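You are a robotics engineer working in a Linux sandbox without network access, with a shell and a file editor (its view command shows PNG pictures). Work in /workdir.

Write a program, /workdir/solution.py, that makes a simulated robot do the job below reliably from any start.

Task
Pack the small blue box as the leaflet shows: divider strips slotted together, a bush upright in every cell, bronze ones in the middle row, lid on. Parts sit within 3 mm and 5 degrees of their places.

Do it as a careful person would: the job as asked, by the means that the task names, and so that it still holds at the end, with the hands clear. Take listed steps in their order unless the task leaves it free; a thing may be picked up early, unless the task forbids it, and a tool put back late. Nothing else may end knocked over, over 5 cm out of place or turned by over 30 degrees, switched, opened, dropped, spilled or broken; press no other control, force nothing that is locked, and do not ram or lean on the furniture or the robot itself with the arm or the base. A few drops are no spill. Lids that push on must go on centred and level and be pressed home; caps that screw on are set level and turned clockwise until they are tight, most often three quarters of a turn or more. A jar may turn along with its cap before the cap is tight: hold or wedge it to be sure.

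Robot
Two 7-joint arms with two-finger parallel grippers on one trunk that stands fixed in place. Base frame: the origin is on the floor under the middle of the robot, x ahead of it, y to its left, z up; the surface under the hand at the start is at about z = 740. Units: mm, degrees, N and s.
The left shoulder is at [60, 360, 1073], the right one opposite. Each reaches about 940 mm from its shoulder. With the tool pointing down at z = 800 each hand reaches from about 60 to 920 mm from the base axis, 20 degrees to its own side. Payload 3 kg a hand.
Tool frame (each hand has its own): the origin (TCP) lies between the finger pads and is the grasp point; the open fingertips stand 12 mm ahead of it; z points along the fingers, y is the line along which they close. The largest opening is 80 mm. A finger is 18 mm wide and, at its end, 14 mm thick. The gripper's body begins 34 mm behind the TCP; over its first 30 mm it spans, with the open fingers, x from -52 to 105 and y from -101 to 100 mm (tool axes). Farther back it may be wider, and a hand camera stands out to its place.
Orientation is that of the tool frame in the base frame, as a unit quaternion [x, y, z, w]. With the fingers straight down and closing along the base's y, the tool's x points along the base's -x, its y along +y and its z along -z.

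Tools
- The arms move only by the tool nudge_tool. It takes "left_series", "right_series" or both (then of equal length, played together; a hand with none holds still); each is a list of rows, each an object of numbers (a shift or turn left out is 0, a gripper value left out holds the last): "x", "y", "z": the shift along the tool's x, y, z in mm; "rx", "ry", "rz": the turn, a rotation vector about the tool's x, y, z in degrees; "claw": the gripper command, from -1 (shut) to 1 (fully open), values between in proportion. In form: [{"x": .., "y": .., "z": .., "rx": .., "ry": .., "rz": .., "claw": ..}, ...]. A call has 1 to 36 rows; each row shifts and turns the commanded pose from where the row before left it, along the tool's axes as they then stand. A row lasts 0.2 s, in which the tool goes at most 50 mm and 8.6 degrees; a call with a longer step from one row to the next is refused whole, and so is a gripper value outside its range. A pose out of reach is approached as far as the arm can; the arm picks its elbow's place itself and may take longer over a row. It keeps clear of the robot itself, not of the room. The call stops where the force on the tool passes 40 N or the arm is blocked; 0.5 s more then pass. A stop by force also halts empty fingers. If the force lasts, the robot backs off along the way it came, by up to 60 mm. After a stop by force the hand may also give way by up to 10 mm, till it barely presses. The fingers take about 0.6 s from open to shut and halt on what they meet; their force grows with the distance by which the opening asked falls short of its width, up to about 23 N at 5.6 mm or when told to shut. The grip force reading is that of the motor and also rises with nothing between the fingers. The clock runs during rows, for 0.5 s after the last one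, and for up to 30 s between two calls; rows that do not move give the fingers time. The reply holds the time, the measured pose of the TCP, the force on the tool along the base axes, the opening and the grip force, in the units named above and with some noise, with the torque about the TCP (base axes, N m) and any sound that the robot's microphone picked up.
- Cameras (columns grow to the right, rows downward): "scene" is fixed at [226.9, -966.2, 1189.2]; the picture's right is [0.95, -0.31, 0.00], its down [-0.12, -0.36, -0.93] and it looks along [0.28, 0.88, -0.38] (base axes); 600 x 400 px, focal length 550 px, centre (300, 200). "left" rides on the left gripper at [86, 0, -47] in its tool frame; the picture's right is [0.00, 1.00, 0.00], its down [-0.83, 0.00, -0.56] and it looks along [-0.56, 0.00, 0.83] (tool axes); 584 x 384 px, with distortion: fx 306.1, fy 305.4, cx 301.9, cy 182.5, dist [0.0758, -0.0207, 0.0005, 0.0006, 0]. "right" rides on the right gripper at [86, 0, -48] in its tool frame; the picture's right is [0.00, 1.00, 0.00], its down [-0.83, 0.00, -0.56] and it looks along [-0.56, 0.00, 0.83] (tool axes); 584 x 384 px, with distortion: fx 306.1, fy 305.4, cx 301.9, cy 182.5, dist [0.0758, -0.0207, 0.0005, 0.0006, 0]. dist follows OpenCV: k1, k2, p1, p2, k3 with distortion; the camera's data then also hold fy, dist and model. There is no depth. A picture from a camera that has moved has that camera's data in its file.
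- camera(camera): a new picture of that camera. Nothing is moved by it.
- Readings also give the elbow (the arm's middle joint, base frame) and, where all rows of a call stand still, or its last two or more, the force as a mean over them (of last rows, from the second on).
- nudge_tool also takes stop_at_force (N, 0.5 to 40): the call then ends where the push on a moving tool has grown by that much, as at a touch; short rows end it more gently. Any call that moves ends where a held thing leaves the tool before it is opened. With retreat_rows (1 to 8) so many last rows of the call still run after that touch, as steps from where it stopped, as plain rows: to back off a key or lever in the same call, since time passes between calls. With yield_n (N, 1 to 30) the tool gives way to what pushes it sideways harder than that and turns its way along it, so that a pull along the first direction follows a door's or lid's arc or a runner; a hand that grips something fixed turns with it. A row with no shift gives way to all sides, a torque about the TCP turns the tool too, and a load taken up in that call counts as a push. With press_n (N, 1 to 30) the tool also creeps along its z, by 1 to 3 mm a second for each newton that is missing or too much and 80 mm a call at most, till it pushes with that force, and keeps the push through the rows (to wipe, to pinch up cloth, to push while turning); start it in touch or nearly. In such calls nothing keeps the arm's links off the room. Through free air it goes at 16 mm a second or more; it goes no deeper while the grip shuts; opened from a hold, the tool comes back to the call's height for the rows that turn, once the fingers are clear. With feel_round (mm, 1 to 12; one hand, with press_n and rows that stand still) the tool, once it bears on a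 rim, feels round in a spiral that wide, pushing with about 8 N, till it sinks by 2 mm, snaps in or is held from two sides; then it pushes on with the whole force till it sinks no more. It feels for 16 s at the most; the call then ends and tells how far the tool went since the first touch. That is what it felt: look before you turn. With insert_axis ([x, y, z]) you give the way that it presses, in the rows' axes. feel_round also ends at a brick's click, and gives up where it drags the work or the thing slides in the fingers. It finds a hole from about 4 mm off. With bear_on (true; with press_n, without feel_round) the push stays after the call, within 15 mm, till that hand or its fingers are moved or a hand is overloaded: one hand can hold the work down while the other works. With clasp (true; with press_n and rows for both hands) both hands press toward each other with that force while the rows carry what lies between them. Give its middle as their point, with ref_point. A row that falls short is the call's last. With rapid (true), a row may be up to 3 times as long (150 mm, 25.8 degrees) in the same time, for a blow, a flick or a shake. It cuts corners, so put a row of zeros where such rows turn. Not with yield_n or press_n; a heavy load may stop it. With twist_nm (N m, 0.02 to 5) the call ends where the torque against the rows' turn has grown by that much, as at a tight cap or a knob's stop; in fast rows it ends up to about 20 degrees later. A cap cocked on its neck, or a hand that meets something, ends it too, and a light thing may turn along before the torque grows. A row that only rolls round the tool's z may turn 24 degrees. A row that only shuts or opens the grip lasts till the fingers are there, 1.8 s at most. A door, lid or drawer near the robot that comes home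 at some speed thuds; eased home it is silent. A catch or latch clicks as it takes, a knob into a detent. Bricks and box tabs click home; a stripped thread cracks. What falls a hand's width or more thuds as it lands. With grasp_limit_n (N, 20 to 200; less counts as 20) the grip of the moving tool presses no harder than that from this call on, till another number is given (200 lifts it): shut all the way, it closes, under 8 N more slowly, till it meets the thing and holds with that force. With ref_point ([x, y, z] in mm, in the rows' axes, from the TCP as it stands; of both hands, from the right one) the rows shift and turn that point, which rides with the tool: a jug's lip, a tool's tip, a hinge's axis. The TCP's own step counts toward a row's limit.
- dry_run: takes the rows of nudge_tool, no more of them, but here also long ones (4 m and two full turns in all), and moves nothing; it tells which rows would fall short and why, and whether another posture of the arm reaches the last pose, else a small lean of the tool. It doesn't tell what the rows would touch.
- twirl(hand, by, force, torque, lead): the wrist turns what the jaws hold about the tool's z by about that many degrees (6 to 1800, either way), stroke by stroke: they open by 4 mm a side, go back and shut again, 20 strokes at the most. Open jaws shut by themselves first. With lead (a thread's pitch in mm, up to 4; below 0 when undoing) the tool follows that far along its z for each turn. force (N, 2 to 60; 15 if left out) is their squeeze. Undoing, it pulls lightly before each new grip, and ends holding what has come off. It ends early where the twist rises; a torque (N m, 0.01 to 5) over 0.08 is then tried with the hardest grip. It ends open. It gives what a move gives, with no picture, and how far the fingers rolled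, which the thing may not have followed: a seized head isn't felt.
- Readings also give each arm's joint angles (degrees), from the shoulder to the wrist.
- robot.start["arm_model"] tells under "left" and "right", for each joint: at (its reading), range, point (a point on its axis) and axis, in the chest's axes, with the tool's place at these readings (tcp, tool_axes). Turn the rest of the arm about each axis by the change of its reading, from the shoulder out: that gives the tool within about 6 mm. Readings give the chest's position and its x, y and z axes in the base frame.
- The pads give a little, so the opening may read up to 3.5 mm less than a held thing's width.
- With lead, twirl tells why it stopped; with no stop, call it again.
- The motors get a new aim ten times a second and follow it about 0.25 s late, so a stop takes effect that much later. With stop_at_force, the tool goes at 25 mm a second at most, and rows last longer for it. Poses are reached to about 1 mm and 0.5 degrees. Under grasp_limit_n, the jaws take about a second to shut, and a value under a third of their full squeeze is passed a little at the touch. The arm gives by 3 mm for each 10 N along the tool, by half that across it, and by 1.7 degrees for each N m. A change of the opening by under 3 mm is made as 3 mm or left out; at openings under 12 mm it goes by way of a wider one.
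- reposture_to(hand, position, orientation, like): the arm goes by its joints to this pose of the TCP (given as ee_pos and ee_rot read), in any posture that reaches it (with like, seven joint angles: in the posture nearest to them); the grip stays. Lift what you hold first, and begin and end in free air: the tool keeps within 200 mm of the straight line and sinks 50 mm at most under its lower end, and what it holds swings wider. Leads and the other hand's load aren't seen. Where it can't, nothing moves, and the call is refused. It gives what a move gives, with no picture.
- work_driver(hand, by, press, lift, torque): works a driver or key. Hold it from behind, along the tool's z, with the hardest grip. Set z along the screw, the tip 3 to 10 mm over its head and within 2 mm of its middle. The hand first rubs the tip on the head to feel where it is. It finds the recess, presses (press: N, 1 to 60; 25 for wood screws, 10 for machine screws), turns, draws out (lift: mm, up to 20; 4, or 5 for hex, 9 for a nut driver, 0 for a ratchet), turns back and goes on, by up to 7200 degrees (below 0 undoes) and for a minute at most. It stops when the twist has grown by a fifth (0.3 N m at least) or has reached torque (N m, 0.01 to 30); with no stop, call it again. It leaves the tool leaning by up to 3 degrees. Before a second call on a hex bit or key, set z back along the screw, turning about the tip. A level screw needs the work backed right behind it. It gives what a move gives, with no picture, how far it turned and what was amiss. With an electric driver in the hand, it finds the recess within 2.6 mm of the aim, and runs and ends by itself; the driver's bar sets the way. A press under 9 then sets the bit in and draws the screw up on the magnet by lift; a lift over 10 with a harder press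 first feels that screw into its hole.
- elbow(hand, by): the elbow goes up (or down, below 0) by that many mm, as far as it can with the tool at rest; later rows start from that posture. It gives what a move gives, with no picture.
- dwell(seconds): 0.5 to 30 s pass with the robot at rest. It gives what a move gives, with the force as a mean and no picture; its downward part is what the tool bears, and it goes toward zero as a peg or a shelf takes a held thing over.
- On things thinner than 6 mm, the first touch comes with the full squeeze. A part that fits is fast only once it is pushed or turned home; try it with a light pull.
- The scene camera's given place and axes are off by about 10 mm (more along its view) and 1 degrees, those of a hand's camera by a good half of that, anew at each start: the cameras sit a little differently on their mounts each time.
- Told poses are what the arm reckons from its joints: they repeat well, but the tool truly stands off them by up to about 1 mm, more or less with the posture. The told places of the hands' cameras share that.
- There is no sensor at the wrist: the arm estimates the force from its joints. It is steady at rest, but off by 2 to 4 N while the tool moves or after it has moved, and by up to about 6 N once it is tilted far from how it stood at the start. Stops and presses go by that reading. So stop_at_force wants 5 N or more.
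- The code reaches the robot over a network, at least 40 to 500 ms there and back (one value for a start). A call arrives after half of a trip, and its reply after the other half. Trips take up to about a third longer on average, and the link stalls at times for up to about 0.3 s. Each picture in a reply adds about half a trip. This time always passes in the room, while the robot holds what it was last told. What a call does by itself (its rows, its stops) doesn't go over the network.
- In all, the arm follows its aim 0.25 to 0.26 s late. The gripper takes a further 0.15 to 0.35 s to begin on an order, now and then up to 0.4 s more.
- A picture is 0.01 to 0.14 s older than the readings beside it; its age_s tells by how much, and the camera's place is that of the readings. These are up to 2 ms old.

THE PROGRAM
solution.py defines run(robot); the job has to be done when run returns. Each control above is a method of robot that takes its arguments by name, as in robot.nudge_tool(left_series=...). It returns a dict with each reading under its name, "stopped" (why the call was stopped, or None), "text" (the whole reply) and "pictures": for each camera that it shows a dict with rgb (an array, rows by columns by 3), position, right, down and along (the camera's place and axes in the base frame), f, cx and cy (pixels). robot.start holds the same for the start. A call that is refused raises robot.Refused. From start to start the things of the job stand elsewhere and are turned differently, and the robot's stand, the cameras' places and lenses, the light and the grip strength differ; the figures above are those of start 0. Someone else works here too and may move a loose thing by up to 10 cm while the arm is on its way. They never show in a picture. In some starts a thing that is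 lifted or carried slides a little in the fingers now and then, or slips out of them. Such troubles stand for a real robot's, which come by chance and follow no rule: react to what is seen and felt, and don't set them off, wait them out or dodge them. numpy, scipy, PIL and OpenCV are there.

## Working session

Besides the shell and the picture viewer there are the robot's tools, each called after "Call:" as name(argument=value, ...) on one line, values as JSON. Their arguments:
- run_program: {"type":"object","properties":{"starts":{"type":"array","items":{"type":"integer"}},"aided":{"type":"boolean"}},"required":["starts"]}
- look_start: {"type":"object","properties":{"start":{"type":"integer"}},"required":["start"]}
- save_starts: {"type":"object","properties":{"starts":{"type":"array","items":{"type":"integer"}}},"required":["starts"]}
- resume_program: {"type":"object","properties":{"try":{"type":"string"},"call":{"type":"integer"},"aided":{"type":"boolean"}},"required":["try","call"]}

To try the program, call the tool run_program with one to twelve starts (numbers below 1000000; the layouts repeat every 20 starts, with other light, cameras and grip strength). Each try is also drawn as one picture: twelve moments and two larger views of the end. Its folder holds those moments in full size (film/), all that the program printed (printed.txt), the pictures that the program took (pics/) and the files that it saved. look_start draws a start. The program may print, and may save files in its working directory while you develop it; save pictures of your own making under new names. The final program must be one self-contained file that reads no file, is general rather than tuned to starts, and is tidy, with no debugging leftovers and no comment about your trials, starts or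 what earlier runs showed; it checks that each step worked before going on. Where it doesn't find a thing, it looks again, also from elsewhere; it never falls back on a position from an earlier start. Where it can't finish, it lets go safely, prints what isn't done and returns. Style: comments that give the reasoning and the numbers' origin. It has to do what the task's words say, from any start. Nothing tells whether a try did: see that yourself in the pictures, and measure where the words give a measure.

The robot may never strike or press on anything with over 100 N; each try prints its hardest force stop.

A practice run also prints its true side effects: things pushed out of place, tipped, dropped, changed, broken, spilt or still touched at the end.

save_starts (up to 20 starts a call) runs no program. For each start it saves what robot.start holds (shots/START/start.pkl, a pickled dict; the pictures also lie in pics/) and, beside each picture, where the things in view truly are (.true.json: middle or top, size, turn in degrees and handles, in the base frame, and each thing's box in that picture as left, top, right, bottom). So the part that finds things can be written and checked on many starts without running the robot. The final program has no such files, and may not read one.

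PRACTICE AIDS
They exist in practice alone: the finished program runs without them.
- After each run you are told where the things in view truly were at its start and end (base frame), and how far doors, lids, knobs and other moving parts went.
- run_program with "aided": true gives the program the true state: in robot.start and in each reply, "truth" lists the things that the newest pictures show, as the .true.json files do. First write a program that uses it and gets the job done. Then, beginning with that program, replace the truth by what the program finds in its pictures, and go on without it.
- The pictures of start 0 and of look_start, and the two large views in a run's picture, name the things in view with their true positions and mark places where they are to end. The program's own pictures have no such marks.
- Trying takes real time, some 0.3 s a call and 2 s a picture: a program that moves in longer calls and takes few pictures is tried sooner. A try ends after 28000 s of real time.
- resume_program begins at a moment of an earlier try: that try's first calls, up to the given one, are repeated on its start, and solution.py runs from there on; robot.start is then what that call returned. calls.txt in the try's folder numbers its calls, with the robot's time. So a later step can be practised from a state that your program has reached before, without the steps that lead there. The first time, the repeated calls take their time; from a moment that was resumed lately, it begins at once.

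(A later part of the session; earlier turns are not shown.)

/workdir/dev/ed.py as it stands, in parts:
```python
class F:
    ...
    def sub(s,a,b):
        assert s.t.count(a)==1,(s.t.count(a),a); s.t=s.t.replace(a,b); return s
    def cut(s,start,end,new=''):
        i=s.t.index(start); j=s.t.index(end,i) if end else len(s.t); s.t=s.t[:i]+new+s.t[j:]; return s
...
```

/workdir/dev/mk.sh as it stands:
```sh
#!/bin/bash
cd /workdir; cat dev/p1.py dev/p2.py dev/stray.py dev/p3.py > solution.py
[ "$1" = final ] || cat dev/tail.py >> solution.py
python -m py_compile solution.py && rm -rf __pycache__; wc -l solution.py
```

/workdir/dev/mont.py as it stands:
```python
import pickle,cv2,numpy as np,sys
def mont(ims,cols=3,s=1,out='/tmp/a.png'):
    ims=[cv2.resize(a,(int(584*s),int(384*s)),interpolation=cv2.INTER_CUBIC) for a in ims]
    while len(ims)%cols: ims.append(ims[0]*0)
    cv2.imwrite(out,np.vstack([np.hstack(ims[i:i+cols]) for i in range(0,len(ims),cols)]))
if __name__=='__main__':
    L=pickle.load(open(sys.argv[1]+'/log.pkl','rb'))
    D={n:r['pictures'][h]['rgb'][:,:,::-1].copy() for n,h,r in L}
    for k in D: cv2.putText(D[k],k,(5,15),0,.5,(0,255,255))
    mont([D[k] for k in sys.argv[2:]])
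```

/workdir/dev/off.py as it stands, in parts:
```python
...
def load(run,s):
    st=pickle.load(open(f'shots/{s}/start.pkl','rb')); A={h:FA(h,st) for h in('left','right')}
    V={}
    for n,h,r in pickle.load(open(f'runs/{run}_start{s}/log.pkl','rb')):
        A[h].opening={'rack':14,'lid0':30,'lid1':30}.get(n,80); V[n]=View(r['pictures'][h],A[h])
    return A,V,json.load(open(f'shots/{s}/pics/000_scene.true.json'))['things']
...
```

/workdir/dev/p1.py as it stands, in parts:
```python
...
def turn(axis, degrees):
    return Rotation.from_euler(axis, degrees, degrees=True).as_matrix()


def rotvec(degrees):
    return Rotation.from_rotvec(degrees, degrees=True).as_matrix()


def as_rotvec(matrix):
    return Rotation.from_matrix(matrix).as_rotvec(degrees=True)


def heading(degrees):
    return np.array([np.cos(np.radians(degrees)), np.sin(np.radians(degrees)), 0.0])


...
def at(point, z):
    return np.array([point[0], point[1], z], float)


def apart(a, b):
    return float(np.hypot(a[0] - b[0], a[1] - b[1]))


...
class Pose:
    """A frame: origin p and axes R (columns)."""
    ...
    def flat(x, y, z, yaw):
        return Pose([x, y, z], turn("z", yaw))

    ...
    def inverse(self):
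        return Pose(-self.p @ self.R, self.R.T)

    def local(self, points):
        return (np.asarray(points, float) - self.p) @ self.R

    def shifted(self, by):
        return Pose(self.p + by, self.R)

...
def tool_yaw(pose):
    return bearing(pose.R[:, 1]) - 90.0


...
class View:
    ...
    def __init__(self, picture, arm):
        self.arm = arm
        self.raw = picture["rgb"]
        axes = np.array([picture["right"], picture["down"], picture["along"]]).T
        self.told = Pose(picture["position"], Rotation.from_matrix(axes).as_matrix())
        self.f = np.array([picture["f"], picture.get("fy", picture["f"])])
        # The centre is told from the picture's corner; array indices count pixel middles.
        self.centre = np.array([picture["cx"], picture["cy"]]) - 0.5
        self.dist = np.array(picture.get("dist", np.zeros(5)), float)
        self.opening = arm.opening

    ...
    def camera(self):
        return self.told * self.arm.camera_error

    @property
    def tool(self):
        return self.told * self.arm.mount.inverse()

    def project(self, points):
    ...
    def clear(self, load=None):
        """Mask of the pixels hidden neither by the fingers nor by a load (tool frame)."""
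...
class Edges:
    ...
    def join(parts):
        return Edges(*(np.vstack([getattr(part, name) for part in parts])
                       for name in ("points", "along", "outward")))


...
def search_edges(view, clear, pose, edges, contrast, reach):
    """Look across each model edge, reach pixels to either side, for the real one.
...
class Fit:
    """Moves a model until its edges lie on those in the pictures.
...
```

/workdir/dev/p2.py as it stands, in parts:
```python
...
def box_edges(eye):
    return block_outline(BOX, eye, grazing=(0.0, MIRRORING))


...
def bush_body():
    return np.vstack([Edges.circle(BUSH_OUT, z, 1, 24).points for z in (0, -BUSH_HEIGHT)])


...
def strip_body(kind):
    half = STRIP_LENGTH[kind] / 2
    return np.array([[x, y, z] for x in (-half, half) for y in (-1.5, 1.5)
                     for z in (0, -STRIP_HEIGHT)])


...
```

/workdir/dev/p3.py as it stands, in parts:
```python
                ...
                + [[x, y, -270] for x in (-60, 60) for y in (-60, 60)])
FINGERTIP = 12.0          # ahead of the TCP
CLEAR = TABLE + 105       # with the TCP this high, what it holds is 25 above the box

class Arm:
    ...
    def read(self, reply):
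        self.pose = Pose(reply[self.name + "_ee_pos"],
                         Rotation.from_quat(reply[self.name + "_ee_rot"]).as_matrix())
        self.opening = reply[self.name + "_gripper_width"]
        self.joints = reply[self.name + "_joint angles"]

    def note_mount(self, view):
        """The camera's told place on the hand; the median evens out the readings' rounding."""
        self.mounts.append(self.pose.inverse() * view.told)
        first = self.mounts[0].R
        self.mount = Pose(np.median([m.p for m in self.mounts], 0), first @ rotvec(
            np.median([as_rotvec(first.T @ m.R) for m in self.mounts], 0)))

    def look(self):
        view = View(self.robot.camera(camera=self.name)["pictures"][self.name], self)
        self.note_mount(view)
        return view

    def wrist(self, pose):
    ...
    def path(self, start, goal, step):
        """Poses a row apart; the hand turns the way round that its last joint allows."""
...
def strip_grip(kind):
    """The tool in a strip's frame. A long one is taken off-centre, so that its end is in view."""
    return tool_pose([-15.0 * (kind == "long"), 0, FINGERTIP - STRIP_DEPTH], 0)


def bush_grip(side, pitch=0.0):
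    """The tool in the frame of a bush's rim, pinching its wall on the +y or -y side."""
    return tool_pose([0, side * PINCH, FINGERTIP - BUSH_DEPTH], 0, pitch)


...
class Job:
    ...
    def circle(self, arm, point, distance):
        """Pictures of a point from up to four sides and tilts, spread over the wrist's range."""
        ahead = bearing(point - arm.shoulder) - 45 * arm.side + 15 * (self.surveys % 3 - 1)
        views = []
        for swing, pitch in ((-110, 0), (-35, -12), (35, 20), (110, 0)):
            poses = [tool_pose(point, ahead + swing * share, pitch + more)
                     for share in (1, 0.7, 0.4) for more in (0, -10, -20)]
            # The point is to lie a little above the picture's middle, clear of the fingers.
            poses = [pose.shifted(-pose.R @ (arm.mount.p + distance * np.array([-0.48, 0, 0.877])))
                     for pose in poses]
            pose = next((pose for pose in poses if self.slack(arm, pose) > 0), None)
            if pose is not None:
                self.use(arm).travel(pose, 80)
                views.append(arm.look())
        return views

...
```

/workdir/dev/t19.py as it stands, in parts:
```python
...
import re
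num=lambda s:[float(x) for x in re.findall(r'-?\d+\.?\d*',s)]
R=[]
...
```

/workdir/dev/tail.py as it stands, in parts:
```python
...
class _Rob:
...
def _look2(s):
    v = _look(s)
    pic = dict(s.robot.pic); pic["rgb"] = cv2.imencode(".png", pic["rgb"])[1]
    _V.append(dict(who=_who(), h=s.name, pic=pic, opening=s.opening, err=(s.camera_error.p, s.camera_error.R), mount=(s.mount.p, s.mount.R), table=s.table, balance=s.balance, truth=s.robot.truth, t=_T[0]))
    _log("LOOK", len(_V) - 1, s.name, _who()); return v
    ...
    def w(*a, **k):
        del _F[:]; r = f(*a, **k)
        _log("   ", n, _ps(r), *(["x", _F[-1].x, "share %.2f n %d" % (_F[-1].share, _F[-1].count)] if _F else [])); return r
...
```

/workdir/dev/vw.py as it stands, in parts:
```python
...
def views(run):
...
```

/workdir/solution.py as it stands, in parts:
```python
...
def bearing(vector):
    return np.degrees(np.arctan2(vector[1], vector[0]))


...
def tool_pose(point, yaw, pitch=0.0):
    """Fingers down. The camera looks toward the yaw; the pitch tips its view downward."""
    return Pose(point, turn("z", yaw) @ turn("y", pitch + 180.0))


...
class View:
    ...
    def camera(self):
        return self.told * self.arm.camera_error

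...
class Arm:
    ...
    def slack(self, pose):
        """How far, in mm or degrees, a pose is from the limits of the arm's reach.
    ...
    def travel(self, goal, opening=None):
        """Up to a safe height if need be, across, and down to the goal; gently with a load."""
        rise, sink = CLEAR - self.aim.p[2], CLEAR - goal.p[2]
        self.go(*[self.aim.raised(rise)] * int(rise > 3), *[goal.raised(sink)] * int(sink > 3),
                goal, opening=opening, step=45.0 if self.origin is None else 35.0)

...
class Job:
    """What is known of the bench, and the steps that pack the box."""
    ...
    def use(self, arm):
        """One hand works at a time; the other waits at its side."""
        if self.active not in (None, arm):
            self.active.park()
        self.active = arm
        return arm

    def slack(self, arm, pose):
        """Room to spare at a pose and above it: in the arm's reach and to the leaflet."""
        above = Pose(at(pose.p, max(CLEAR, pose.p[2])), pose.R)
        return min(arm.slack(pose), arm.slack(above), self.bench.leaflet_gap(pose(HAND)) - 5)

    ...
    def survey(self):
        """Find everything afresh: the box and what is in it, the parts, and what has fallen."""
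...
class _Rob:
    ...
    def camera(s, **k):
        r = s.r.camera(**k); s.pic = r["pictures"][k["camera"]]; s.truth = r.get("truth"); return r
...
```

```bash
cd /workdir; cat dev/vw.py; cat dev/rebuild.py; cat dev/lg.sh; dev/lg.sh 015_36 | head -40
```

```text
import sys,pickle,json,time,os
sys.path.insert(0,'dev')
exec(open('dev/p1.py').read()+open('dev/p2.py').read()+open('dev/stray.py').read()+open('dev/p3.py').read())
from mont import mont
np.set_printoptions(precision=2,suppress=True,linewidth=170)
class FA: pass
def views(run):
    o=[]
    for d in pickle.load(open(f'runs/{run}/views.pkl','rb')):
        a=FA(); a.name=d['h']; a.opening=d['opening']; a.camera_error=Pose(*d['err']); a.mount=Pose(*d['mount']); a.table=d['table']; a.balance=d['balance']
        p=dict(d['pic']); p['rgb']=cv2.imdecode(p['rgb'],1); v=View(p,a); v.who=d['who']; v.t=d['t']; v.i=len(o)
        t=d['truth']; v.truth=(t['things'] if isinstance(t,dict) else t) or []; o.append(v)
    # sweep and calibration pictures get the arm's first finished calibration
    for h in('left','right'):
        later=[v for v in o if v.arm.name==h and not v.who.startswith(('sweep','calibrate','circle<measure_box<survey','circle<measure_box<inspect'))]
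        for v in o:
            if later and v.arm.name==h and v.i<later[0].i:
                w=later[0].arm; v.arm.camera_error,v.arm.table,v.arm.balance,v.arm.mount=w.camera_error,w.table,w.balance,w.mount
    return o
def bgr(v): 
    im=v.raw[:,:,::-1].copy(); cv2.putText(im,'%d %s'%(v.i,v.who[:30]),(5,15),0,.5,(0,255,255)); return im
def dots(im,v,P,c=(0,0,255)):
    for q in v.project(P).reshape(-1,2):
        if np.abs(q).max()<2000: cv2.circle(im,(int(round(q[0])),int(round(q[1]))),1,c,-1)
    return im
if __name__=='__main__' and len(sys.argv)>1 and sys.argv[0].endswith('vw.py'):
    ims=[]
    for a in sys.argv[1:]:
        r,ii=a.split(':'); V=views(r.replace('_','_start')); ims+=[bgr(V[int(i)]) for i in ii.split(',')]
    mont(ims,cols=3 if len(ims)>4 or len(ims)==3 else 2,s=.8 if len(ims)>6 else 1)
# offline: rebuild a Job's knowledge from a run's saved pictures
exec(open('dev/vw.py').read())
class FakeRobot:
    start=pickle.load(open('shots/0/start.pkl','rb'))
def job_at(V,i):
    """i: index of the first picture of a sweep"""
    job=Job(FakeRobot); sw=V[i:i+12]; assert all(v.who.startswith('sweep') for v in sw)
    job.bench=Bench(V[:12]); job.box=spot_box(V[:12],job.bench); job.take_stock(V[:12]); job.strips=[]
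    job.box=fit_box(V[i+12:i+16],spot_box(sw,job.bench)); job.divided=[True]*5
    job.cells=read_cells(V[i+12:i+16],job.box,job.cells); job.take_stock(sw); job.right.aim=tool_pose([580,-300,900],0)
    return job,sw,V[i+12:i+16]
#!/bin/bash
# lg.sh run from to : all lines in a time window ; lg.sh run : events only
f=/workdir/runs/${1/_/_start}/log.txt
if [ -z "$2" ]; then grep -E '!!!|STRAYS|CELLS|LID|>>|Trace' $f | grep -v 'changed by as much' | cut -c1-${W:-170}
else awk -v a=$2 -v b=$3 '$1>=a && $1<=b' $f | sed -e 's/<advance<run//; s/  */ /g' | cut -c1-${W:-175}; fi
  44.1 CELLS - - - - - - - - - - - -
 136.0 CELLS - - - - - - - - - - - -
 171.9 !!! Setback the strip caught on its way in
 230.7 CELLS - - - - - - - - - - - -
 266.4 !!! Setback the strip caught on its way in
 331.4 CELLS - - - - - - - - - - - -
 391.8      >> stopped in row 13 (left hand): the held thing left the tool; the commanded pose is now the measured one
 391.8 !!! Setback a part slipped out of the left hand
 441.9 CELLS - - - - - - - - - - - -
 462.1 !!! Setback no long strip was found in the rack
 510.8 CELLS - - - - - - - - - - - -
 526.4 !!! Setback no long strip was found in the rack
 574.3 CELLS - - - - - - - - - - - -
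 594.1 !!! Setback no long strip was found in the rack
 643.4 CELLS - - - - - - - - - - - -
 659.2 !!! Setback no long strip was found in the rack
 706.7 CELLS - - - - - - - - - - - -
 722.8 !!! Setback no long strip was found in the rack
 770.9 CELLS - - - - - - - - - - - -
 792.7 !!! Setback no long strip was found in the rack
 839.7 CELLS - - - - - - - - - - - -
 856.9 !!! Setback no long strip was found in the rack
 904.2 CELLS - - - - - - - - - - - -
 921.5 !!! Setback no long strip was found in the rack
 969.0 CELLS - - - - - - - - - - - -
 991.6 !!! Setback no long strip was found in the rack
1040.2 CELLS - - - - - - - - - - - -
1057.0 !!! Setback no long strip was found in the rack
```

```bash
cd /workdir; W=150 dev/lg.sh 015_36 150 175 | sed 's/ q \[.*\]//'; echo; W=150 dev/lg.sh 015_36 252 270 | sed 's/ q \[.*\]//'; echo;  W=150 dev/lg.sh 015_36 345 395 | grep -v ' q \[' 
```

```text
 151.7 R park<use<pick_strip 29 [ 580.2 -480.2 1000.2] w 80.1 F [0.4 0.9 2.2] 
 155.1 L travel<pick_strip<set_strip 13 [491.1 242.9 889.8] w 14.3 F [ 3.3 -1.1 -0.7] 
 155.1 LOOK 37 left pick_strip<set_strip<advance
 155.1 centre_rack P[461. 226. 740.] r[-90. 0. 0.]
 155.1 fit_strip P[491.6 218. 778.4] r[-90. 0. 0.] x [ 0.6 -0. ] share 0.95 n 259
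 157.0 L take<pick_strip<set_strip 4 [492. 241.1 799.1] w 14.3 F [ 2.6 0. -1.7] 
 160.0 L lower<take<pick_strip 11 [492.1 240.9 771. ] w 14.3 F [ 1.1 -1.6 -0.4] 
 161.1 L grip<take<pick_strip 1 [492.1 240.9 771.1] w 2.5 F [ 1.2 -1.7 -0.6] 
 162.9 L lift<pick_strip<set_strip 5 [492. 241. 820.9] w 2.5 F [ 0. -0.2 -1.8] 
 166.4 L travel<set_strip<advance 14 [629. 23.4 853.5] w 2.5 F [ 0.8 -0.1 -2.2] 
 166.4 LOOK 38 left set_strip<advance<_adv2
 166.4 fit_box P[612.7 40.9 740.1] r[6.3 0. 0. ] x [612.7 40.9 740.1 6.3] share 0.79 n 205
 168.0 L set_strip<advance<_adv2 2 [630. 21. 817.6] w 2.5 F [ 0.6 -0.8 -3. ] 
 168.0 LOOK 39 left set_strip<advance<_adv2
 168.0 fit_box P[612.6 40.8 740.1] r[6.3 0. 0. ] x [612.6 40.8 740.1 6.3] share 0.73 n 362
 168.0 held_strip P[-14.6 -1.1 -7.4] r[179.9 0.2 180. ] x [ 0.6 -1.1 -0.6 -0.2 0.1] share 0.95 n 148
 169.6 L set_strip<advance<_adv2 2 [629.4 19.7 814.4] w 2.5 F [ 1.9 -1.5 0.3] 
 171.9 L lower<set_strip<advance 17 [630.2 18.7 803.1] w 2.5 F [ 1.7 -0.4 -0.5] STOP
 171.9 >> stopped in row 7 (left hand): the force on the tool changed by as much as was asked; the commanded pose now lies on the row's line, as far a
 171.9 !!! Setback the strip caught on its way in
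 173.4 L back_off<run<run 4 [629.7 19.8 844.9] w 2.5 F [ 0.6 -0.9 -1.5] 

 254.2 L lower<take<pick_strip 11 [491.4 240.2 770.7] w 13.7 F [1.4 0.6 0.9] 
 255.6 L grip<take<pick_strip 1 [491.3 240.1 770.8] w 2.5 F [1.2 1. 0.9] 
 257.3 L lift<pick_strip<set_strip 5 [492. 240.9 820.7] w 2.5 F [ 2.1 -1. -1.4] 
 260.9 L travel<set_strip<advance 14 [628.6 22.2 853.8] w 2.5 F [ 1.3 -1.1 -1.8] 
 260.9 LOOK 57 left set_strip<advance<_adv2
 260.9 fit_box P[613.1 40.9 740.2] r[6.3 0. 0. ] x [613.1 40.9 740.2 6.3] share 0.78 n 197
 262.4 L set_strip<advance<_adv2 2 [629.7 21. 817.5] w 2.5 F [-0.5 -2.5 -1. ] 
 262.4 LOOK 58 left set_strip<advance<_adv2
 262.4 fit_box P[618. 41.5 740.1] r[6.4 0. 0. ] x [613.1 40.9 740.2 6.4] share 0.66 n 320
 262.4 held_strip P[-14.1 -1.1 -7.3] r[179.9 0.3 180. ] x [ 0.6 -1.1 -0.7 -0.3 0.1] share 0.95 n 148
 264.4 L set_strip<advance<_adv2 2 [634.6 19.4 814.7] w 2.5 F [ 0.4 -1.8 -0.4] 
 266.4 L lower<set_strip<advance 17 [634.4 19.4 807.3] w 2.5 F [ 2.6 -0.4 -0.9] STOP
 266.4 >> stopped in row 6 (left hand): the force on the tool changed by as much as was asked; the commanded pose now lies on the row's line, as far a
 266.4 !!! Setback the strip caught on its way in
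 267.9 L back_off<run<run 4 [634.4 19.5 845. ] w 2.5 F [ 2.1 -0.5 -2.1] 

 354.5 LOOK 75 left pick_strip<set_strip<advance
 354.5 centre_rack P[461. 226. 740.] r[-90. 0. 0.]
 354.5 fit_strip P[491.8 218. 778.4] r[-90.2 0. 0. ] x [ 0.8 -0.2] share 0.94 n 256
 366.1 LOOK 76 left set_strip<advance<_adv2
 366.1 fit_box P[614.1 40.7 740.2] r[6.4 0. 0. ] x [614.1 40.7 740.2 6.4] share 0.81 n 196
 367.7 LOOK 77 left set_strip<advance<_adv2
 367.7 fit_box P[614.1 40.7 740.2] r[6.4 0. 0. ] x [614.1 40.7 740.2 6.4] share 0.70 n 334
 367.7 held_strip P[-12.8 -1.2 -8. ] r[ 179.9 -0.2 -180. ] x [ 0.3 -1.2 -0. 0.2 0.1] share 0.95 n 150
 377.0 LOOK 78 left set_strip<advance<_adv2
 377.0 fit_box P[614.6 39. 740.4] r[6.5 0. 0. ] x [614.6 39. 740.4 6.5] share 0.90 n 181
 377.0 fit_strip P[617.1 16.8 775.9] r[-173.5 0. 0. ] x [0.3 0.1] share 1.00 n 272
 380.6 LOOK 79 left pick_strip<set_strip<advance
 380.6 centre_rack P[461. 226. 740.] r[-90. 0. 0.]
 380.6 fit_strip P[521.6 218. 778.4] r[-90.1 0. 0. ] x [ 0.6 -0.1] share 0.96 n 260
 391.8 >> stopped in row 13 (left hand): the held thing left the tool; the commanded pose is now the measured one
 391.8 !!! Setback a part slipped out of the left hand
```

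```bash
cd /workdir; cat > /tmp/q.py <<'E'
exec(open('dev/vw.py').read())
V=views('015_start36')
for i in (37,38,39,57,58,76,77,78):
    v=V[i]
    print(i,v.tool.p, [(t['name'][:12],t.get('centre'),t.get('yaw'),t.get('tilt')) for t in v.truth if 'box' in t['name'] or ('strip' in t['name'] and (t['centre'][2]>770 or abs(t['centre'][1]-218)>20 or i==37))])
E
python /tmp/q.py
```

```text
37 [492.68 241.98 889.93] [('small transi', [613.0, 42.0, 763.0], -174.0, 0), ('long divider', [492.0, 227.0, 762.0], -90.0, 0), ('long divider', [522.0, 227.0, 762.0], -90.0, 0), ('short divide', [402.0, 227.0, 762.0], -90.0, 0), ('short divide', [432.0, 227.0, 762.0], -90.0, 0), ('short divide', [462.0, 227.0, 762.0], -90.0, 0)]
38 [629.51  21.36 853.38] [('small transi', [613.0, 42.0, 763.0], -174.0, 0), ('long divider', [615.0, 22.0, 844.0], -173.0, 0)]
39 [630.32  18.58 817.69] [('small transi', [613.0, 42.0, 763.0], -174.0, 0), ('long divider', [616.0, 19.0, 809.0], -174.0, 0)]
57 [628.99  19.89 853.68] [('small transi', [613.0, 42.0, 763.0], -174.0, 0), ('long divider', [615.0, 20.0, 844.0], -173.0, 0)]
58 [630.31  18.67 817.52] [('small transi', [613.0, 42.0, 763.0], -174.0, 0), ('long divider', [617.0, 19.0, 809.0], -174.0, 0)]
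76 [630.37  19.79 851.35] [('small transi', [614.0, 41.0, 763.0], -174.0, 0), ('long divider', [618.0, 20.0, 843.0], -173.0, 0)]
77 [632.24  18.16 817.04] [('small transi', [614.0, 41.0, 763.0], -174.0, 0), ('long divider', [620.0, 19.0, 809.0], -174.0, 0)]
78 [630.19  16.66 859.61] [('small transi', [615.0, 40.0, 763.0], -174.0, 0), ('long divider', [617.0, 18.0, 760.0], -174.0, 0)]
```

```bash
cd /workdir; ls runs | tr '\n' ' '; cat > dev/t31.py <<'E'
exec(open('dev/vw.py').read())
import glob,re
for run in sorted(glob.glob('runs/01[0-5]_start*')):
    if not os.path.exists(run+'/views.pkl'): continue
    L=open(run+'/log.txt').read().split('\n')
    out=[]
    for k,l in enumerate(L):
        if 'held_strip' in l and 'P[' in l:
            num=lambda s:[float(x) for x in re.findall(r'-?\d+\.?\d*',s)]
            b0=L[k-1]; 
            if 'fit_box P' not in b0: continue
            p0=num(b0.split('P[')[1].split(']')[0])+num(b0.split('r[')[1].split(']')[0])[:1]; sh=float(b0.split('share')[1].split()[0])
            h=num(l.split('P[')[1].split(']')[0])
            nxt=next(m for m in L[k:] if 'fit_box' in m or '!!!' in m)
            if '!!!' in nxt: out.append('CAUGHT(%.2f)'%sh); continue
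            if 'P[' not in nxt: continue
            p1=num(nxt.split('P[')[1].split(']')[0])
            d=turn('z',-p0[3])@at(np.array(p1[:2])-p0[:2],0)
            out.append('(%4.1f %4.1f|%4.1f %.2f)'%(d[0],d[1],h[1],sh))
    print(run[5:].replace('start',''),' '.join(out))
E
python dev/t31.py
```

```text
002_start0 003_start0 004_start0 004_start1 004_start10 004_start3 004_start5 004_start8 005_start0 005_start1 005_start3 006_start0 006_start1 006_start5 007_start0 007_start1 007_start2 007_start3 007_start4 007_start5 008_start0 008_start1 008_start10 008_start4 008_start5 008_start6 008_start7 008_start9 009_start0 010_start0 010_start1 010_start10 010_start11 010_start12 010_start13 010_start3 010_start7 011_start12 012_start12 013_start20 013_start21 013_start23 013_start27 013_start30 013_start33 014_start0 015_start33 015_start34 015_start35 015_start36 015_start37 015_start40 010_0 
010_1 
010_10 
010_11 
010_12 
010_13 
010_3 
010_7 
013_20 ( 0.2  0.6| 0.5 0.89) (-0.1  0.5|-0.1 0.88) ( 0.7 -0.2|-0.1 0.79)
013_21 (-0.0 -2.5|-0.8 0.98) (-0.4 -1.0|-0.2 0.96) (-0.4 -0.7|-0.1 0.83) (-0.2 -0.8|-0.1 0.82) ( 0.8 -1.4|-0.4 0.85)
013_23 ( 0.1 -1.4|-0.0 0.91) ( 0.0 -0.9| 0.1 0.92) (-0.6 -2.7|-0.0 0.96) (-0.9 -1.6|-0.1 0.96) (-0.5 -3.1|-0.1 0.98)
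013_27 (-0.1  0.0|-0.7 0.95) (-0.3  0.2|-0.7 0.91) ( 0.4 -0.7|-0.7 0.74) ( 0.3 -1.0|-0.6 0.80) ( 0.3 -0.7|-0.5 0.80)
013_30 (-0.5 -1.0|-0.6 1.00) (-0.4 -0.8|-0.6 1.00) (-0.3 -0.6|-0.6 0.86) ( 0.1 -0.3|-0.7 0.89) ( 0.2 -0.4|-0.8 0.92)
013_33 (-0.9  0.5| 0.0 1.00) (-0.0  0.4|-0.1 1.00) ( 0.2  1.0|-0.4 1.00) (-0.2  0.7|-0.5 0.98) (-0.1  0.7|-0.6 0.98)
015_33 (-0.9  0.3|-0.0 1.00) ( 0.1  0.1|-0.5 0.99) (-0.3  1.5|-0.6 0.99) (-0.1  0.5|-0.6 0.99) (-0.1  1.1|-0.6 0.99)
015_34 CAUGHT(0.98) CAUGHT(0.87) CAUGHT(0.83) CAUGHT(0.85) CAUGHT(0.73) ( 0.7  0.4| 0.1 0.89)
015_35 (-0.6  1.7| 0.5 0.97) (-1.8  2.4| 0.5 0.97) (-0.7 -0.3| 0.5 0.84) (-0.4 -0.5| 0.2 0.81) (-0.1 -0.4| 0.3 0.85)
015_36 CAUGHT(0.73) CAUGHT(0.66) ( 0.3 -1.7|-1.2 0.70)
015_37 ( 0.4  0.6| 0.9 0.98) (-0.0  1.1| 0.7 0.97) ( 0.0  0.0| 0.7 0.91) (-0.4 -0.5| 0.7 0.89) ( 0.5 -0.3| 0.6 0.97)
015_40 (-0.4 -0.4| 0.1 0.82) (-0.9  0.2| 0.0 0.84) ( 0.4 -0.7|-0.1 0.72) ( 0.0  0.0|-0.0 0.68) ( 0.4 -0.0|-0.1 0.72)
```

```bash
cd /workdir; cat > /tmp/q.py <<'E'
exec(open('dev/vw.py').read())
import re
for run in ('015_start36','013_start23','015_start35'):
    V=views(run); L=open(f'runs/{run}/log.txt').read().split('\n')
    last={}; D=[]
    for l in L:
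        m=re.match(r'\s*[\d.]+\s+([LR]) \S+ \d+ \[([^\]]*)\]',l)
        if m: last[m[1]]=np.array(m[2].split(),float)
        m=re.match(r'\s*[\d.]+ LOOK (\d+) left',l)
        if m and 'L' in last:
            v=V[int(m[1])]; D.append((v.i,v.who[:10],v.tool.local(last['L']),v.arm.mount.p))
    print(run)
    for d in D[:22]: print(*d)
E
python /tmp/q.py | cut -c1-100 | awk 'NR<=23 || NR%2==0'
```

```text
015_start36
0 sweep<surv [-0.01  0.03 -0.  ] [ 85.6   -1.11 -47.39]
1 sweep<surv [-0.1  -0.11  0.16] [ 85.6   -1.11 -47.39]
2 sweep<surv [-0.07  0.07 -0.19] [ 85.6   -1.11 -47.39]
3 sweep<surv [ 0.02  0.15 -0.32] [ 85.6   -1.11 -47.39]
4 sweep<surv [-0.09 -0.1   0.18] [ 85.6   -1.11 -47.39]
5 sweep<surv [ 0.28 -0.1   0.15] [ 85.6   -1.11 -47.39]
16 circle<mea [-0.51 -2.37  0.37] [ 85.6   -1.11 -47.39]
17 circle<mea [ 0.63 -1.93  0.08] [ 85.6   -1.11 -47.39]
18 circle<mea [ 0.32 -0.63 -0.19] [ 85.6   -1.11 -47.39]
19 circle<mea [-0.58 -0.1   0.01] [ 85.6   -1.11 -47.39]
20 bring_box_ [ 0.01  0.06 -0.11] [ 85.6   -1.11 -47.39]
21 sweep<surv [ 0.42  0.08 -0.1 ] [ 85.6   -1.11 -47.41]
22 sweep<surv [-0.16  0.07 -0.01] [ 85.6   -1.11 -47.42]
23 sweep<surv [-0.    0.28  0.17] [ 85.6   -1.12 -47.41]
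24 sweep<surv [0.07 0.3  0.3 ] [ 85.6   -1.13 -47.42]
25 sweep<surv [ 0.15 -0.02  0.12] [ 85.6   -1.12 -47.43]
26 sweep<surv [-0.06 -0.   -0.07] [ 85.6   -1.11 -47.43]
37 pick_strip [ 0.92 -1.58  0.13] [ 85.6   -1.11 -47.43]
38 set_strip< [-0.26 -2.08 -0.12] [ 85.6   -1.11 -47.42]
39 set_strip< [-0.05 -2.44  0.08] [ 85.61  -1.11 -47.41]
40 sweep<surv [ 0.22 -0.01  0.09] [ 85.6   -1.1  -47.42]
41 sweep<surv [-0.12 -0.09 -0.03] [ 85.61  -1.1  -47.41]
013_start23
1 sweep<surv [-0.18  0.14  0.4 ] [ 84.99  -0.15 -47.56]
3 sweep<surv [ 0.15  0.31 -0.06] [ 84.99  -0.15 -47.56]
5 sweep<surv [-0.53 -0.04 -0.17] [ 84.99  -0.15 -47.56]
17 circle<mea [ 0.29  0.28 -0.52] [ 84.99  -0.15 -47.56]
22 sweep<surv [0.13 0.28 0.17] [ 84.99  -0.15 -47.56]
24 sweep<surv [-0.06  0.29 -0.12] [ 84.99  -0.15 -47.56]
26 sweep<surv [0.14 0.12 0.12] [ 84.99  -0.15 -47.56]
38 set_strip< [-0.5  -1.24 -0.05] [ 85.05  -0.13 -47.52]
40 set_strip< [-0.63 -1.1   0.23] [ 85.08  -0.06 -47.54]
42 set_strip< [-0.5  -0.94 -0.1 ] [ 85.08  -0.01 -47.52]
44 set_strip< [-0.33 -1.01 -0.21] [ 85.08   0.02 -47.49]
0 sweep<surv [ 0.17 -0.54 -0.27] [ 86.46   0.64 -47.11]
2 sweep<surv [-0.2   0.03 -0.21] [ 86.46   0.64 -47.11]
4 sweep<surv [ 0.28 -0.31 -0.19] [ 86.46   0.64 -47.11]
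16 circle<mea [1.53 1.51 0.51] [ 86.46   0.64 -47.11]
18 circle<mea [-0.85  0.47 -0.49] [ 86.46   0.64 -47.11]
21 bring_box_ [0.68 2.22 0.66] [ 86.46   0.64 -47.11]
23 sweep<surv [-0.4  -0.08  0.05] [ 86.53   0.63 -47.11]
25 sweep<surv [-0.26 -0.3  -0.38] [ 86.6    0.68 -47.11]
27 sweep<surv [-0.07  0.07 -0.33] [ 86.6    0.65 -47.15]
39 set_strip< [ 0.48  2.1  -0.01] [ 86.54   0.6  -47.15]
41 set_strip< [0.68 2.18 0.25] [ 86.47   0.58 -47.18]
```

```bash
cd /workdir; cat > dev/x_mount.py <<'E'

def _run(robot):
    job = Job(robot); job.survey(); rec = []
    for arm in (job.left, job.right):
        job.use(arm)
        for p in ([500, arm.side*150, 900], [700, -arm.side*50, 950]):
            p = np.array(p, float)
            for sw, pitch in ((-140, 0), (-70, 0), (0, 0), (0, 25), (70, -15), (140, 0)):
                pose = tool_pose(p, bearing(p - arm.shoulder) - 45*arm.side + sw, pitch)
                if arm.slack(pose) < 0: continue
                arm.travel(pose)
                for k in range(2 if sw == 0 and pitch == 0 else 1):
                    r = robot.r.camera(camera=arm.name); pic = dict(r["pictures"][arm.name]); pic.pop("rgb")
                    rec.append((arm.name, pose.p, pose.R, arm.pose.p, arm.pose.R, {k: v for k, v in r.items() if k not in ("pictures", "truth")}, pic))
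    _pk.dump(rec, open("rec.pkl", "wb"))
E
dev/mk.sh; cat dev/x_mount.py >> solution.py
```

```text
1880 solution.py
```

Call:
run_program(starts=[36,35], aided=true)

```text
start 36: the program ran to its end; ended at 176 s after 96 calls; force stops 0; side effects: none; picture: runs/016_start36/film.png
truly, at the start (base frame, mm): small transit box middle [634.0, 21.0, 763.0], turned -174.0 degrees; long divider strip middle [492.0, 227.0, 762.0], turned -90.0 degrees; long divider strip middle [522.0, 227.0, 762.0], turned -90.0 degrees; short divider strip middle [402.0, 227.0, 762.0], turned -90.0 degrees; short divider strip middle [432.0, 227.0, 762.0], turned -90.0 degrees; short divider strip middle [462.0, 227.0, 762.0], turned -90.0 degrees; steel bush middle [493.0, -78.0, 760.0], turned 67.0 degrees; steel bush middle [595.0, -136.0, 760.0], turned 75.0 degrees; steel bush middle [689.0, -100.0, 760.0], turned 133.0 degrees; steel bush middle [669.0, -315.0, 760.0], turned -124.0 degrees; bronze bush middle [623.0, -196.0, 760.0], turned 91.0 degrees; bronze bush middle [499.0, -286.0, 760.0], turned 170.0 degrees; bronze bush middle [490.0, -203.0, 760.0], turned -100.0 degrees; bronze bush middle [603.0, -289.0, 760.0], turned -92.0 degrees; steel bush middle [509.0, -444.0, 760.0], turned 156.0 degrees; steel bush middle [611.0, -415.0, 760.0], turned 89.0 degrees
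truly, at the end (base frame, mm): small transit box middle [634.0, 21.0, 763.0], turned -174.0 degrees; long divider strip middle [492.0, 227.0, 762.0], turned -90.0 degrees; long divider strip middle [522.0, 227.0, 762.0], turned -90.0 degrees; short divider strip middle [402.0, 227.0, 762.0], turned -90.0 degrees; short divider strip middle [432.0, 227.0, 762.0], turned -90.0 degrees; short divider strip middle [462.0, 227.0, 762.0], turned -90.0 degrees; steel bush middle [493.0, -78.0, 760.0], turned 67.0 degrees; steel bush middle [595.0, -136.0, 760.0], turned 75.0 degrees; steel bush middle [689.0, -100.0, 760.0], turned 133.0 degrees; steel bush middle [669.0, -315.0, 760.0], turned -124.0 degrees; bronze bush middle [623.0, -196.0, 760.0], turned 91.0 degrees; bronze bush middle [499.0, -286.0, 760.0], turned 170.0 degrees; bronze bush middle [490.0, -203.0, 760.0], turned -100.0 degrees; bronze bush middle [603.0, -289.0, 760.0], turned -92.0 degrees; steel bush middle [509.0, -444.0, 760.0], turned 156.0 degrees; steel bush middle [611.0, -415.0, 760.0], turned 89.0 degrees
t 175.6 real 176 looks 20

start 35: the program ran to its end; ended at 176 s after 95 calls; force stops 0; side effects: none; picture: runs/016_start35/film.png
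truly, at the start (base frame, mm): small transit box middle [731.0, -4.0, 763.0], turned 45.0 degrees; long divider strip middle [593.0, 252.0, 762.0], turned -110.0 degrees; long divider strip middle [621.0, 242.0, 762.0], turned -110.0 degrees; short divider strip middle [508.0, 282.0, 762.0], turned -110.0 degrees; short divider strip middle [536.0, 272.0, 762.0], turned -110.0 degrees; short divider strip middle [565.0, 262.0, 762.0], turned -110.0 degrees; steel bush middle [748.0, -347.0, 760.0], turned -107.0 degrees; steel bush middle [817.0, -173.0, 760.0], turned 102.0 degrees; steel bush middle [560.0, -153.0, 760.0], turned -147.0 degrees; steel bush middle [746.0, -161.0, 760.0], turned 126.0 degrees; bronze bush middle [694.0, -233.0, 760.0], turned -12.0 degrees; bronze bush middle [633.0, -348.0, 760.0], turned -142.0 degrees; bronze bush middle [538.0, -469.0, 760.0], turned 78.0 degrees; bronze bush middle [569.0, 72.0, 760.0], turned 152.0 degrees; steel bush middle [514.0, -314.0, 760.0], turned 74.0 degrees; steel bush middle [630.0, -445.0, 760.0], turned -55.0 degrees
truly, at the end (base frame, mm): small transit box middle [731.0, -4.0, 763.0], turned 45.0 degrees; long divider strip middle [593.0, 252.0, 762.0], turned -110.0 degrees; long divider strip middle [621.0, 242.0, 762.0], turned -110.0 degrees; short divider strip middle [508.0, 282.0, 762.0], turned -110.0 degrees; short divider strip middle [536.0, 272.0, 762.0], turned -110.0 degrees; short divider strip middle [565.0, 262.0, 762.0], turned -110.0 degrees; steel bush middle [748.0, -347.0, 760.0], turned -107.0 degrees; steel bush middle [817.0, -173.0, 760.0], turned 102.0 degrees; steel bush middle [560.0, -153.0, 760.0], turned -147.0 degrees; steel bush middle [746.0, -161.0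, 760.0], turned 126.0 degrees; bronze bush middle [694.0, -233.0, 760.0], turned -12.0 degrees; bronze bush middle [633.0, -348.0, 760.0], turned -142.0 degrees; bronze bush middle [538.0, -469.0, 760.0], turned 78.0 degrees; bronze bush middle [569.0, 72.0, 760.0], turned 152.0 degrees; steel bush middle [514.0, -314.0, 760.0], turned 74.0 degrees; steel bush middle [630.0, -445.0, 760.0], turned -55.0 degrees
t 175.9 real 175 looks 20
```

```bash
cd /workdir; cat > /tmp/q.py <<'E'
exec(open('dev/vw.py').read())
for run in ('016_start36','016_start35'):
    rec=pickle.load(open(f'runs/{run}/rec.pkl','rb'))
    if run.endswith('36'): print({k:v for k,v in rec[0][5].items() if k.startswith(('left_ee','chest','time'))}); print(rec[0][6])
    for h in ('left','right'):
        A=[];Y=[];Rr=[];E=[]
        for n,gp,gR,pp,pR,r,pic in rec:
            if n!=h: continue
            pose=Pose(r[h+'_ee_pos'],Rotation.from_quat(r[h+'_ee_rot']).as_matrix())
            told=Pose(pic['position'],Rotation.from_matrix(np.array([pic['right'],pic['down'],pic['along']]).T).as_matrix())
            A.append(np.hstack([pose.R,np.eye(3)])); Y.append(told.p-pose.p); Rr.append(pose.R.T@told.R)
            E.append(np.r_[pose.p-gp,as_rotvec(pose.R@gR.T),pose.p-pp, tool_yaw(pose)])
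        x=np.linalg.lstsq(np.vstack(A),np.hstack(Y),rcond=None)[0]
        res=(np.vstack(A)@x-np.hstack(Y)).reshape(-1,3)
        rr=np.array([as_rotvec(Rr[0].T@R) for R in Rr])
        print(run,h,'m,b',x,'res sd',res.std(0),'rot sd',rr.std(0),'max',np.abs(rr-rr.mean(0)).max(0))
        print('    pose-goal sd',np.array(E)[:,:6].std(0),'  vs prior reading',np.array(E)[:,6:9].std(0))
        if h=='left' and run.endswith('36'):
            for e,r_,q in zip(E,res,rr): print(int(e[-1]),r_,q)
E
python /tmp/q.py
```

```text
{}
{'position': array([574.8, 105. , 947.8]), 'right': array([-0.51, -0.86, -0.  ]), 'down': array([-0.71,  0.42,  0.57]), 'along': array([-0.49,  0.29, -0.82]), 'f': 306.1, 'cx': 301.9, 'cy': 182.5, 'fy': 305.4, 'dist': array([ 0.08, -0.02,  0.  ,  0.  ,  0.  ]), 'model': 'radial', 'age_s': 0.055}Traceback (most recent call last):
  File "/tmp/q.py", line 9, in <module>
    pose=Pose(r[h+'_ee_pos'],Rotation.from_quat(r[h+'_ee_rot']).as_matrix())
              ~^^^^^^^^^^^^^
KeyError: 'left_ee_pos'
```

```bash
cd /workdir; sed -i 's/pose=Pose(r\[h.*/pose=Pose(pp,pR)/; s/if run.endswith(.36.): print({k.*/if run.endswith("36"): print(rec[0][5])/' /tmp/q.py; python /tmp/q.py
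```

```text
{'stopped': None, 'text': 'taken', 'taken': ''}
016_start36 left m,b [ 85.84   0.06 -47.32   0.25  -1.1   -0.08] res sd [0.12 0.12 0.21] rot sd [0.07 0.07 0.07] max [0.16 0.12 0.12]
    pose-goal sd [0.36 0.32 0.36 0.16 0.18 0.18]   vs prior reading [0. 0. 0.]
-210 [-0.29  0.13  0.09] [0. 0. 0.]
-140 [-0.04  0.07  0.22] [-0.11 -0.09  0.01]
-70 [-0.03  0.01  0.16] [ 0.04 -0.02 -0.05]
-70 [-0.03  0.01  0.26] [ 0.04 -0.03 -0.04]
-70 [0.11 0.1  0.09] [ 0.   -0.17 -0.18]
0 [-0.08 -0.09  0.12] [ 0.19 -0.1  -0.13]
69 [0.07 0.07 0.04] [ 0.06 -0.04  0.05]
-217 [-0.02  0.13 -0.18] [ 0.02  0.01 -0.06]
-147 [ 0.07 -0.11  0.03] [ 0.1  -0.01 -0.12]
-77 [ 0.17  0.06 -0.22] [ 0.04  0.07 -0.16]
-77 [ 0.17  0.06 -0.12] [ 0.05  0.05 -0.14]
-7 [-0.11 -0.2   0.06] [ 0.08 -0.15 -0.11]
62 [-0.01 -0.23 -0.56] [ 0.17 -0.14  0.02]
016_start36 right m,b [ 85.74   0.17 -47.23  -0.37   0.66   0.48] res sd [0.09 0.13 0.18] rot sd [0.09 0.06 0.06] max [0.17 0.1  0.12]
    pose-goal sd [0.42 0.4  0.3  0.15 0.14 0.18]   vs prior reading [0. 0. 0.]
016_start35 left m,b [ 85.78   0.1  -47.18  -0.92   0.69   0.11] res sd [0.16 0.16 0.13] rot sd [0.11 0.08 0.07] max [0.2  0.18 0.12]
    pose-goal sd [0.18 0.28 0.26 0.13 0.13 0.08]   vs prior reading [0. 0. 0.]
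016_start35 right m,b [ 85.81   0.03 -47.62   0.67  -0.18   0.02] res sd [0.16 0.14 0.15] rot sd [0.09 0.09 0.07] max [0.16 0.19 0.13]
    pose-goal sd [0.49 0.39 0.42 0.16 0.09 0.09]   vs prior reading [0. 0. 0.]
```

```bash
cd /workdir; cat dev/ed.py; cat > /tmp/e.py <<'E'
exec(open('/workdir/dev/ed.py').read())
with F('p1.py') as f:
    f.sub('''        self.told = Pose(picture["position"], Rotation.from_matrix(axes).as_matrix())
''','''        self.told = Pose(picture["position"], Rotation.from_matrix(axes).as_matrix())
''')
    f.sub("        return self.told * self.arm.camera_error\n","        return self.told.shifted(-self.arm.offset) * self.arm.camera_error\n")
    f.sub("        return self.told * self.arm.mount.inverse()\n","        return self.told.shifted(-self.arm.offset) * self.arm.mount.inverse()\n")
with F('p3.py') as f:
    f.cut('    def note_mount(self, view):','    def look(self):','''    def note_mount(self, view):
        """How the camera's told pose goes with the tool's; the median evens out the noise.

        The two are told in frames that lie about a millimetre apart. Taken as part of the
        mount, that offset would count double with the hand turned half round.
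        """
        self.mounts.append([*(view.told.p - self.pose(CAMERA)),
                            *as_rotvec(self.pose.R.T @ view.told.R)])
        median = np.median(self.mounts, 0)
        self.offset, self.mount = median[:3], Pose(CAMERA, rotvec(median[3:]))

''')
    f.sub('FINGERTIP = 12.0          # ahead of the TCP\n','CAMERA = np.array([85.8, 0.1, -47.3])     # its told place, averaged over a turn of the wrist\nFINGERTIP = 12.0          # ahead of the TCP\n')
    f.sub("(arm.mount.p + distance","(CAMERA + distance")
with F('tail.py') as f:
    f.sub("mount=(s.mount.p, s.mount.R),","mount=(s.mount.p, s.mount.R), offset=s.offset,")
with F('vw.py') as f:
    f.sub("a.table=d['table'];","a.table=d['table']; a.offset=d.get('offset',np.zeros(3));")
    f.sub("v.arm.mount=w.camera_error,w.table,w.balance,w.mount","v.arm.mount,v.arm.offset=w.camera_error,w.table,w.balance,w.mount,w.offset")
E
python /tmp/e.py; cat > /tmp/q.py <<'E'
exec(open('dev/vw.py').read())
V=views('015_start36'); ims=[]
box=Pose.flat(613.1,40.9,740.2,6.3)
held=strip_grip('long').inverse(); load=held(strip_body('long'))
for i in (57,58):
    v=V[i]; im=cv2.resize(v.raw[:,:,::-1],None,fx=1.6,fy=1.6,interpolation=cv2.INTER_CUBIC)
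    e=box_edges(box.local(v.camera.p)); pts,px,nrm,st=search_edges(v,v.clear(load),box,e,blue_border,2.5)
    err=((v.project(box(pts))-px)*nrm).sum(1)
    for p,q,s,er in zip(v.project(box(pts)),px,st,err):
        c=(0,255,0) if s>6 and abs(er)<1 else (0,0,255) if s<=6 else (0,255,255)
        cv2.circle(im,tuple(np.round((p+.5)*1.6-.5).astype(int).tolist()),1,c,-1)
    ims.append(im)
cv2.imwrite('/tmp/a.png',np.vstack(ims))
for dx in (0,3,5,6):
    f=Fit([V[57],V[58]],lambda x,_:Pose.flat(*x),box_edges,blue_border,[613.1+dx,40.9,740.2,6.3],[20,20,1,20],(20,10,5,2.5),load); print(dx,f.x,f.share)
E
python /tmp/q.py
```

```text
class F:
    def __init__(s,p): s.p='/workdir/dev/'+p; s.t=open(s.p).read()
    def sub(s,a,b):
        assert s.t.count(a)==1,(s.t.count(a),a); s.t=s.t.replace(a,b); return s
    def cut(s,start,end,new=''):
        i=s.t.index(start); j=s.t.index(end,i) if end else len(s.t); s.t=s.t[:i]+new+s.t[j:]; return s
    def __enter__(s): return s
    def __exit__(s,e,*a):
        if e is None: open(s.p,'w').write(s.t)
0 [613.12  40.92 740.17   6.38] 0.6597938144329897
3 [613.12  40.92 740.17   6.38] 0.6597938144329897
5 [617.96  41.47 740.14   6.37] 0.7848484848484848
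6 [617.94  41.46 740.14   6.37] 0.7848484848484848
```

View /tmp/a.png

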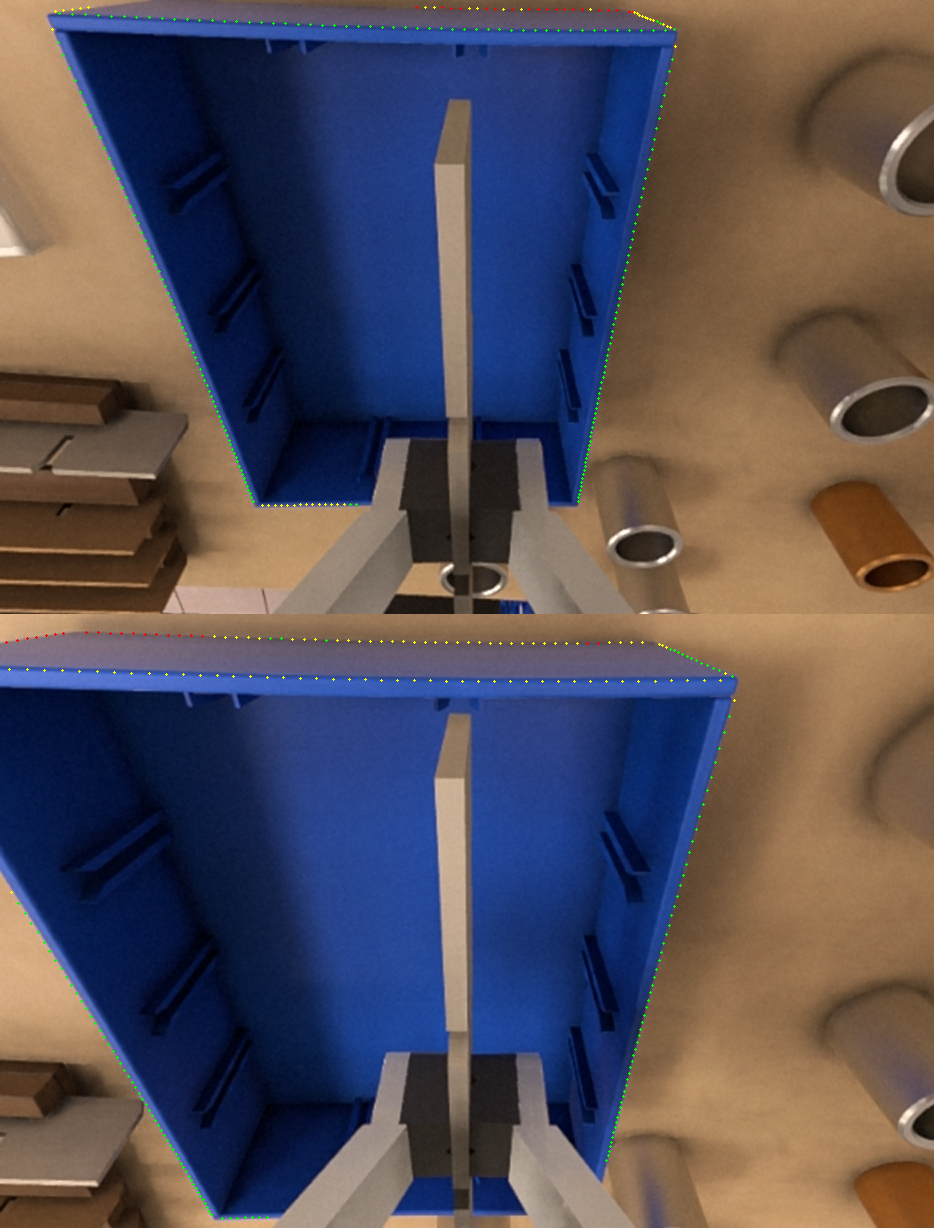

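```bash
cd /workdir; cat > dev/t32.py <<'E'
exec(open('dev/vw.py').read())
rng=np.random.default_rng(0); out=[]
for run in sys.argv[1:]:
    V=views(run)
    for v in V:
        if not v.who.startswith(('set_strip','set_bush','set_lid')): continue
        tb=[t for t in v.truth if 'box' in t['name']]
        if not tb or (v.who.startswith('set_bush') and v.i%3): continue
        t=tb[0]; load=None
        if v.who.startswith('set_strip') and v.opening<4: load=strip_grip('long').inverse()(strip_body('long'))
        if v.who.startswith('set_bush') and v.opening<10: load=np.vstack([bush_grip(s).inverse()(bush_body()) for s in (-1,1)])
        if v.who.startswith('set_lid'): continue
        g=Pose.flat(*(np.array(t['centre'][:2])+rng.normal(0,1.5,2)),740,t['yaw'])
        mk=lambda s:Fit([v],lambda x,_:Pose.flat(*x),box_edges,blue_border,[*s[:2],v.arm.table,g.yaw],[20,20,1,20],(20,10,5,2.5),load)
        fits=[mk(g.p)]
        if fits[0].share<0.68 or apart(fits[0].x,g.p)>3: fits+=[mk(g.p+6*heading(d)) for d in range(0,360,60)]
        a=max(fits,key=lambda f:f.share-0.01*apart(f.x,g.p)); b=max(fits,key=lambda f:f.count*(1-0.01*apart(f.x,g.p)))
        ea,eb,e0=(apart(f.x,t['centre']) for f in (a,b,fits[0]))
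        out.append((e0,ea,eb,a.share,b.share))
        if max(ea,eb)>2.8 or b.share<0.62: print(run,v.i,v.who[:9],'first %.1f share %.1f (%.2f,%d) count %.1f (%.2f,%d)'%(e0,ea,a.share,a.count,eb,b.share,b.count))
out=np.array(out); print(len(out),out.mean(0),np.percentile(out[:,4],[1,5,20]))
E
(python dev/t32.py 013_start20 013_start21 013_start23 013_start27 013_start30 013_start33 > /tmp/o1 &  python dev/t32.py 015_start33 015_start35 015_start36 015_start37 015_start40 > /tmp/o2; wait); cat /tmp/o1 /tmp/o2
```

```text
013_start30 38 set_strip first 6.3 share 6.3 (0.91,119) count 0.9 (0.87,178)
013_start33 22 set_strip first 1.5 share 4.0 (1.00,96) count 4.0 (1.00,96)
135 [1.19 1.2  1.16 0.92 0.92] [0.73 0.77 0.83]
015_start36 58 set_strip first 1.2 share 5.0 (0.72,126) count 1.2 (0.65,153)
102 [1.09 1.09 1.05 0.89 0.89] [0.65 0.67 0.8 ]
```

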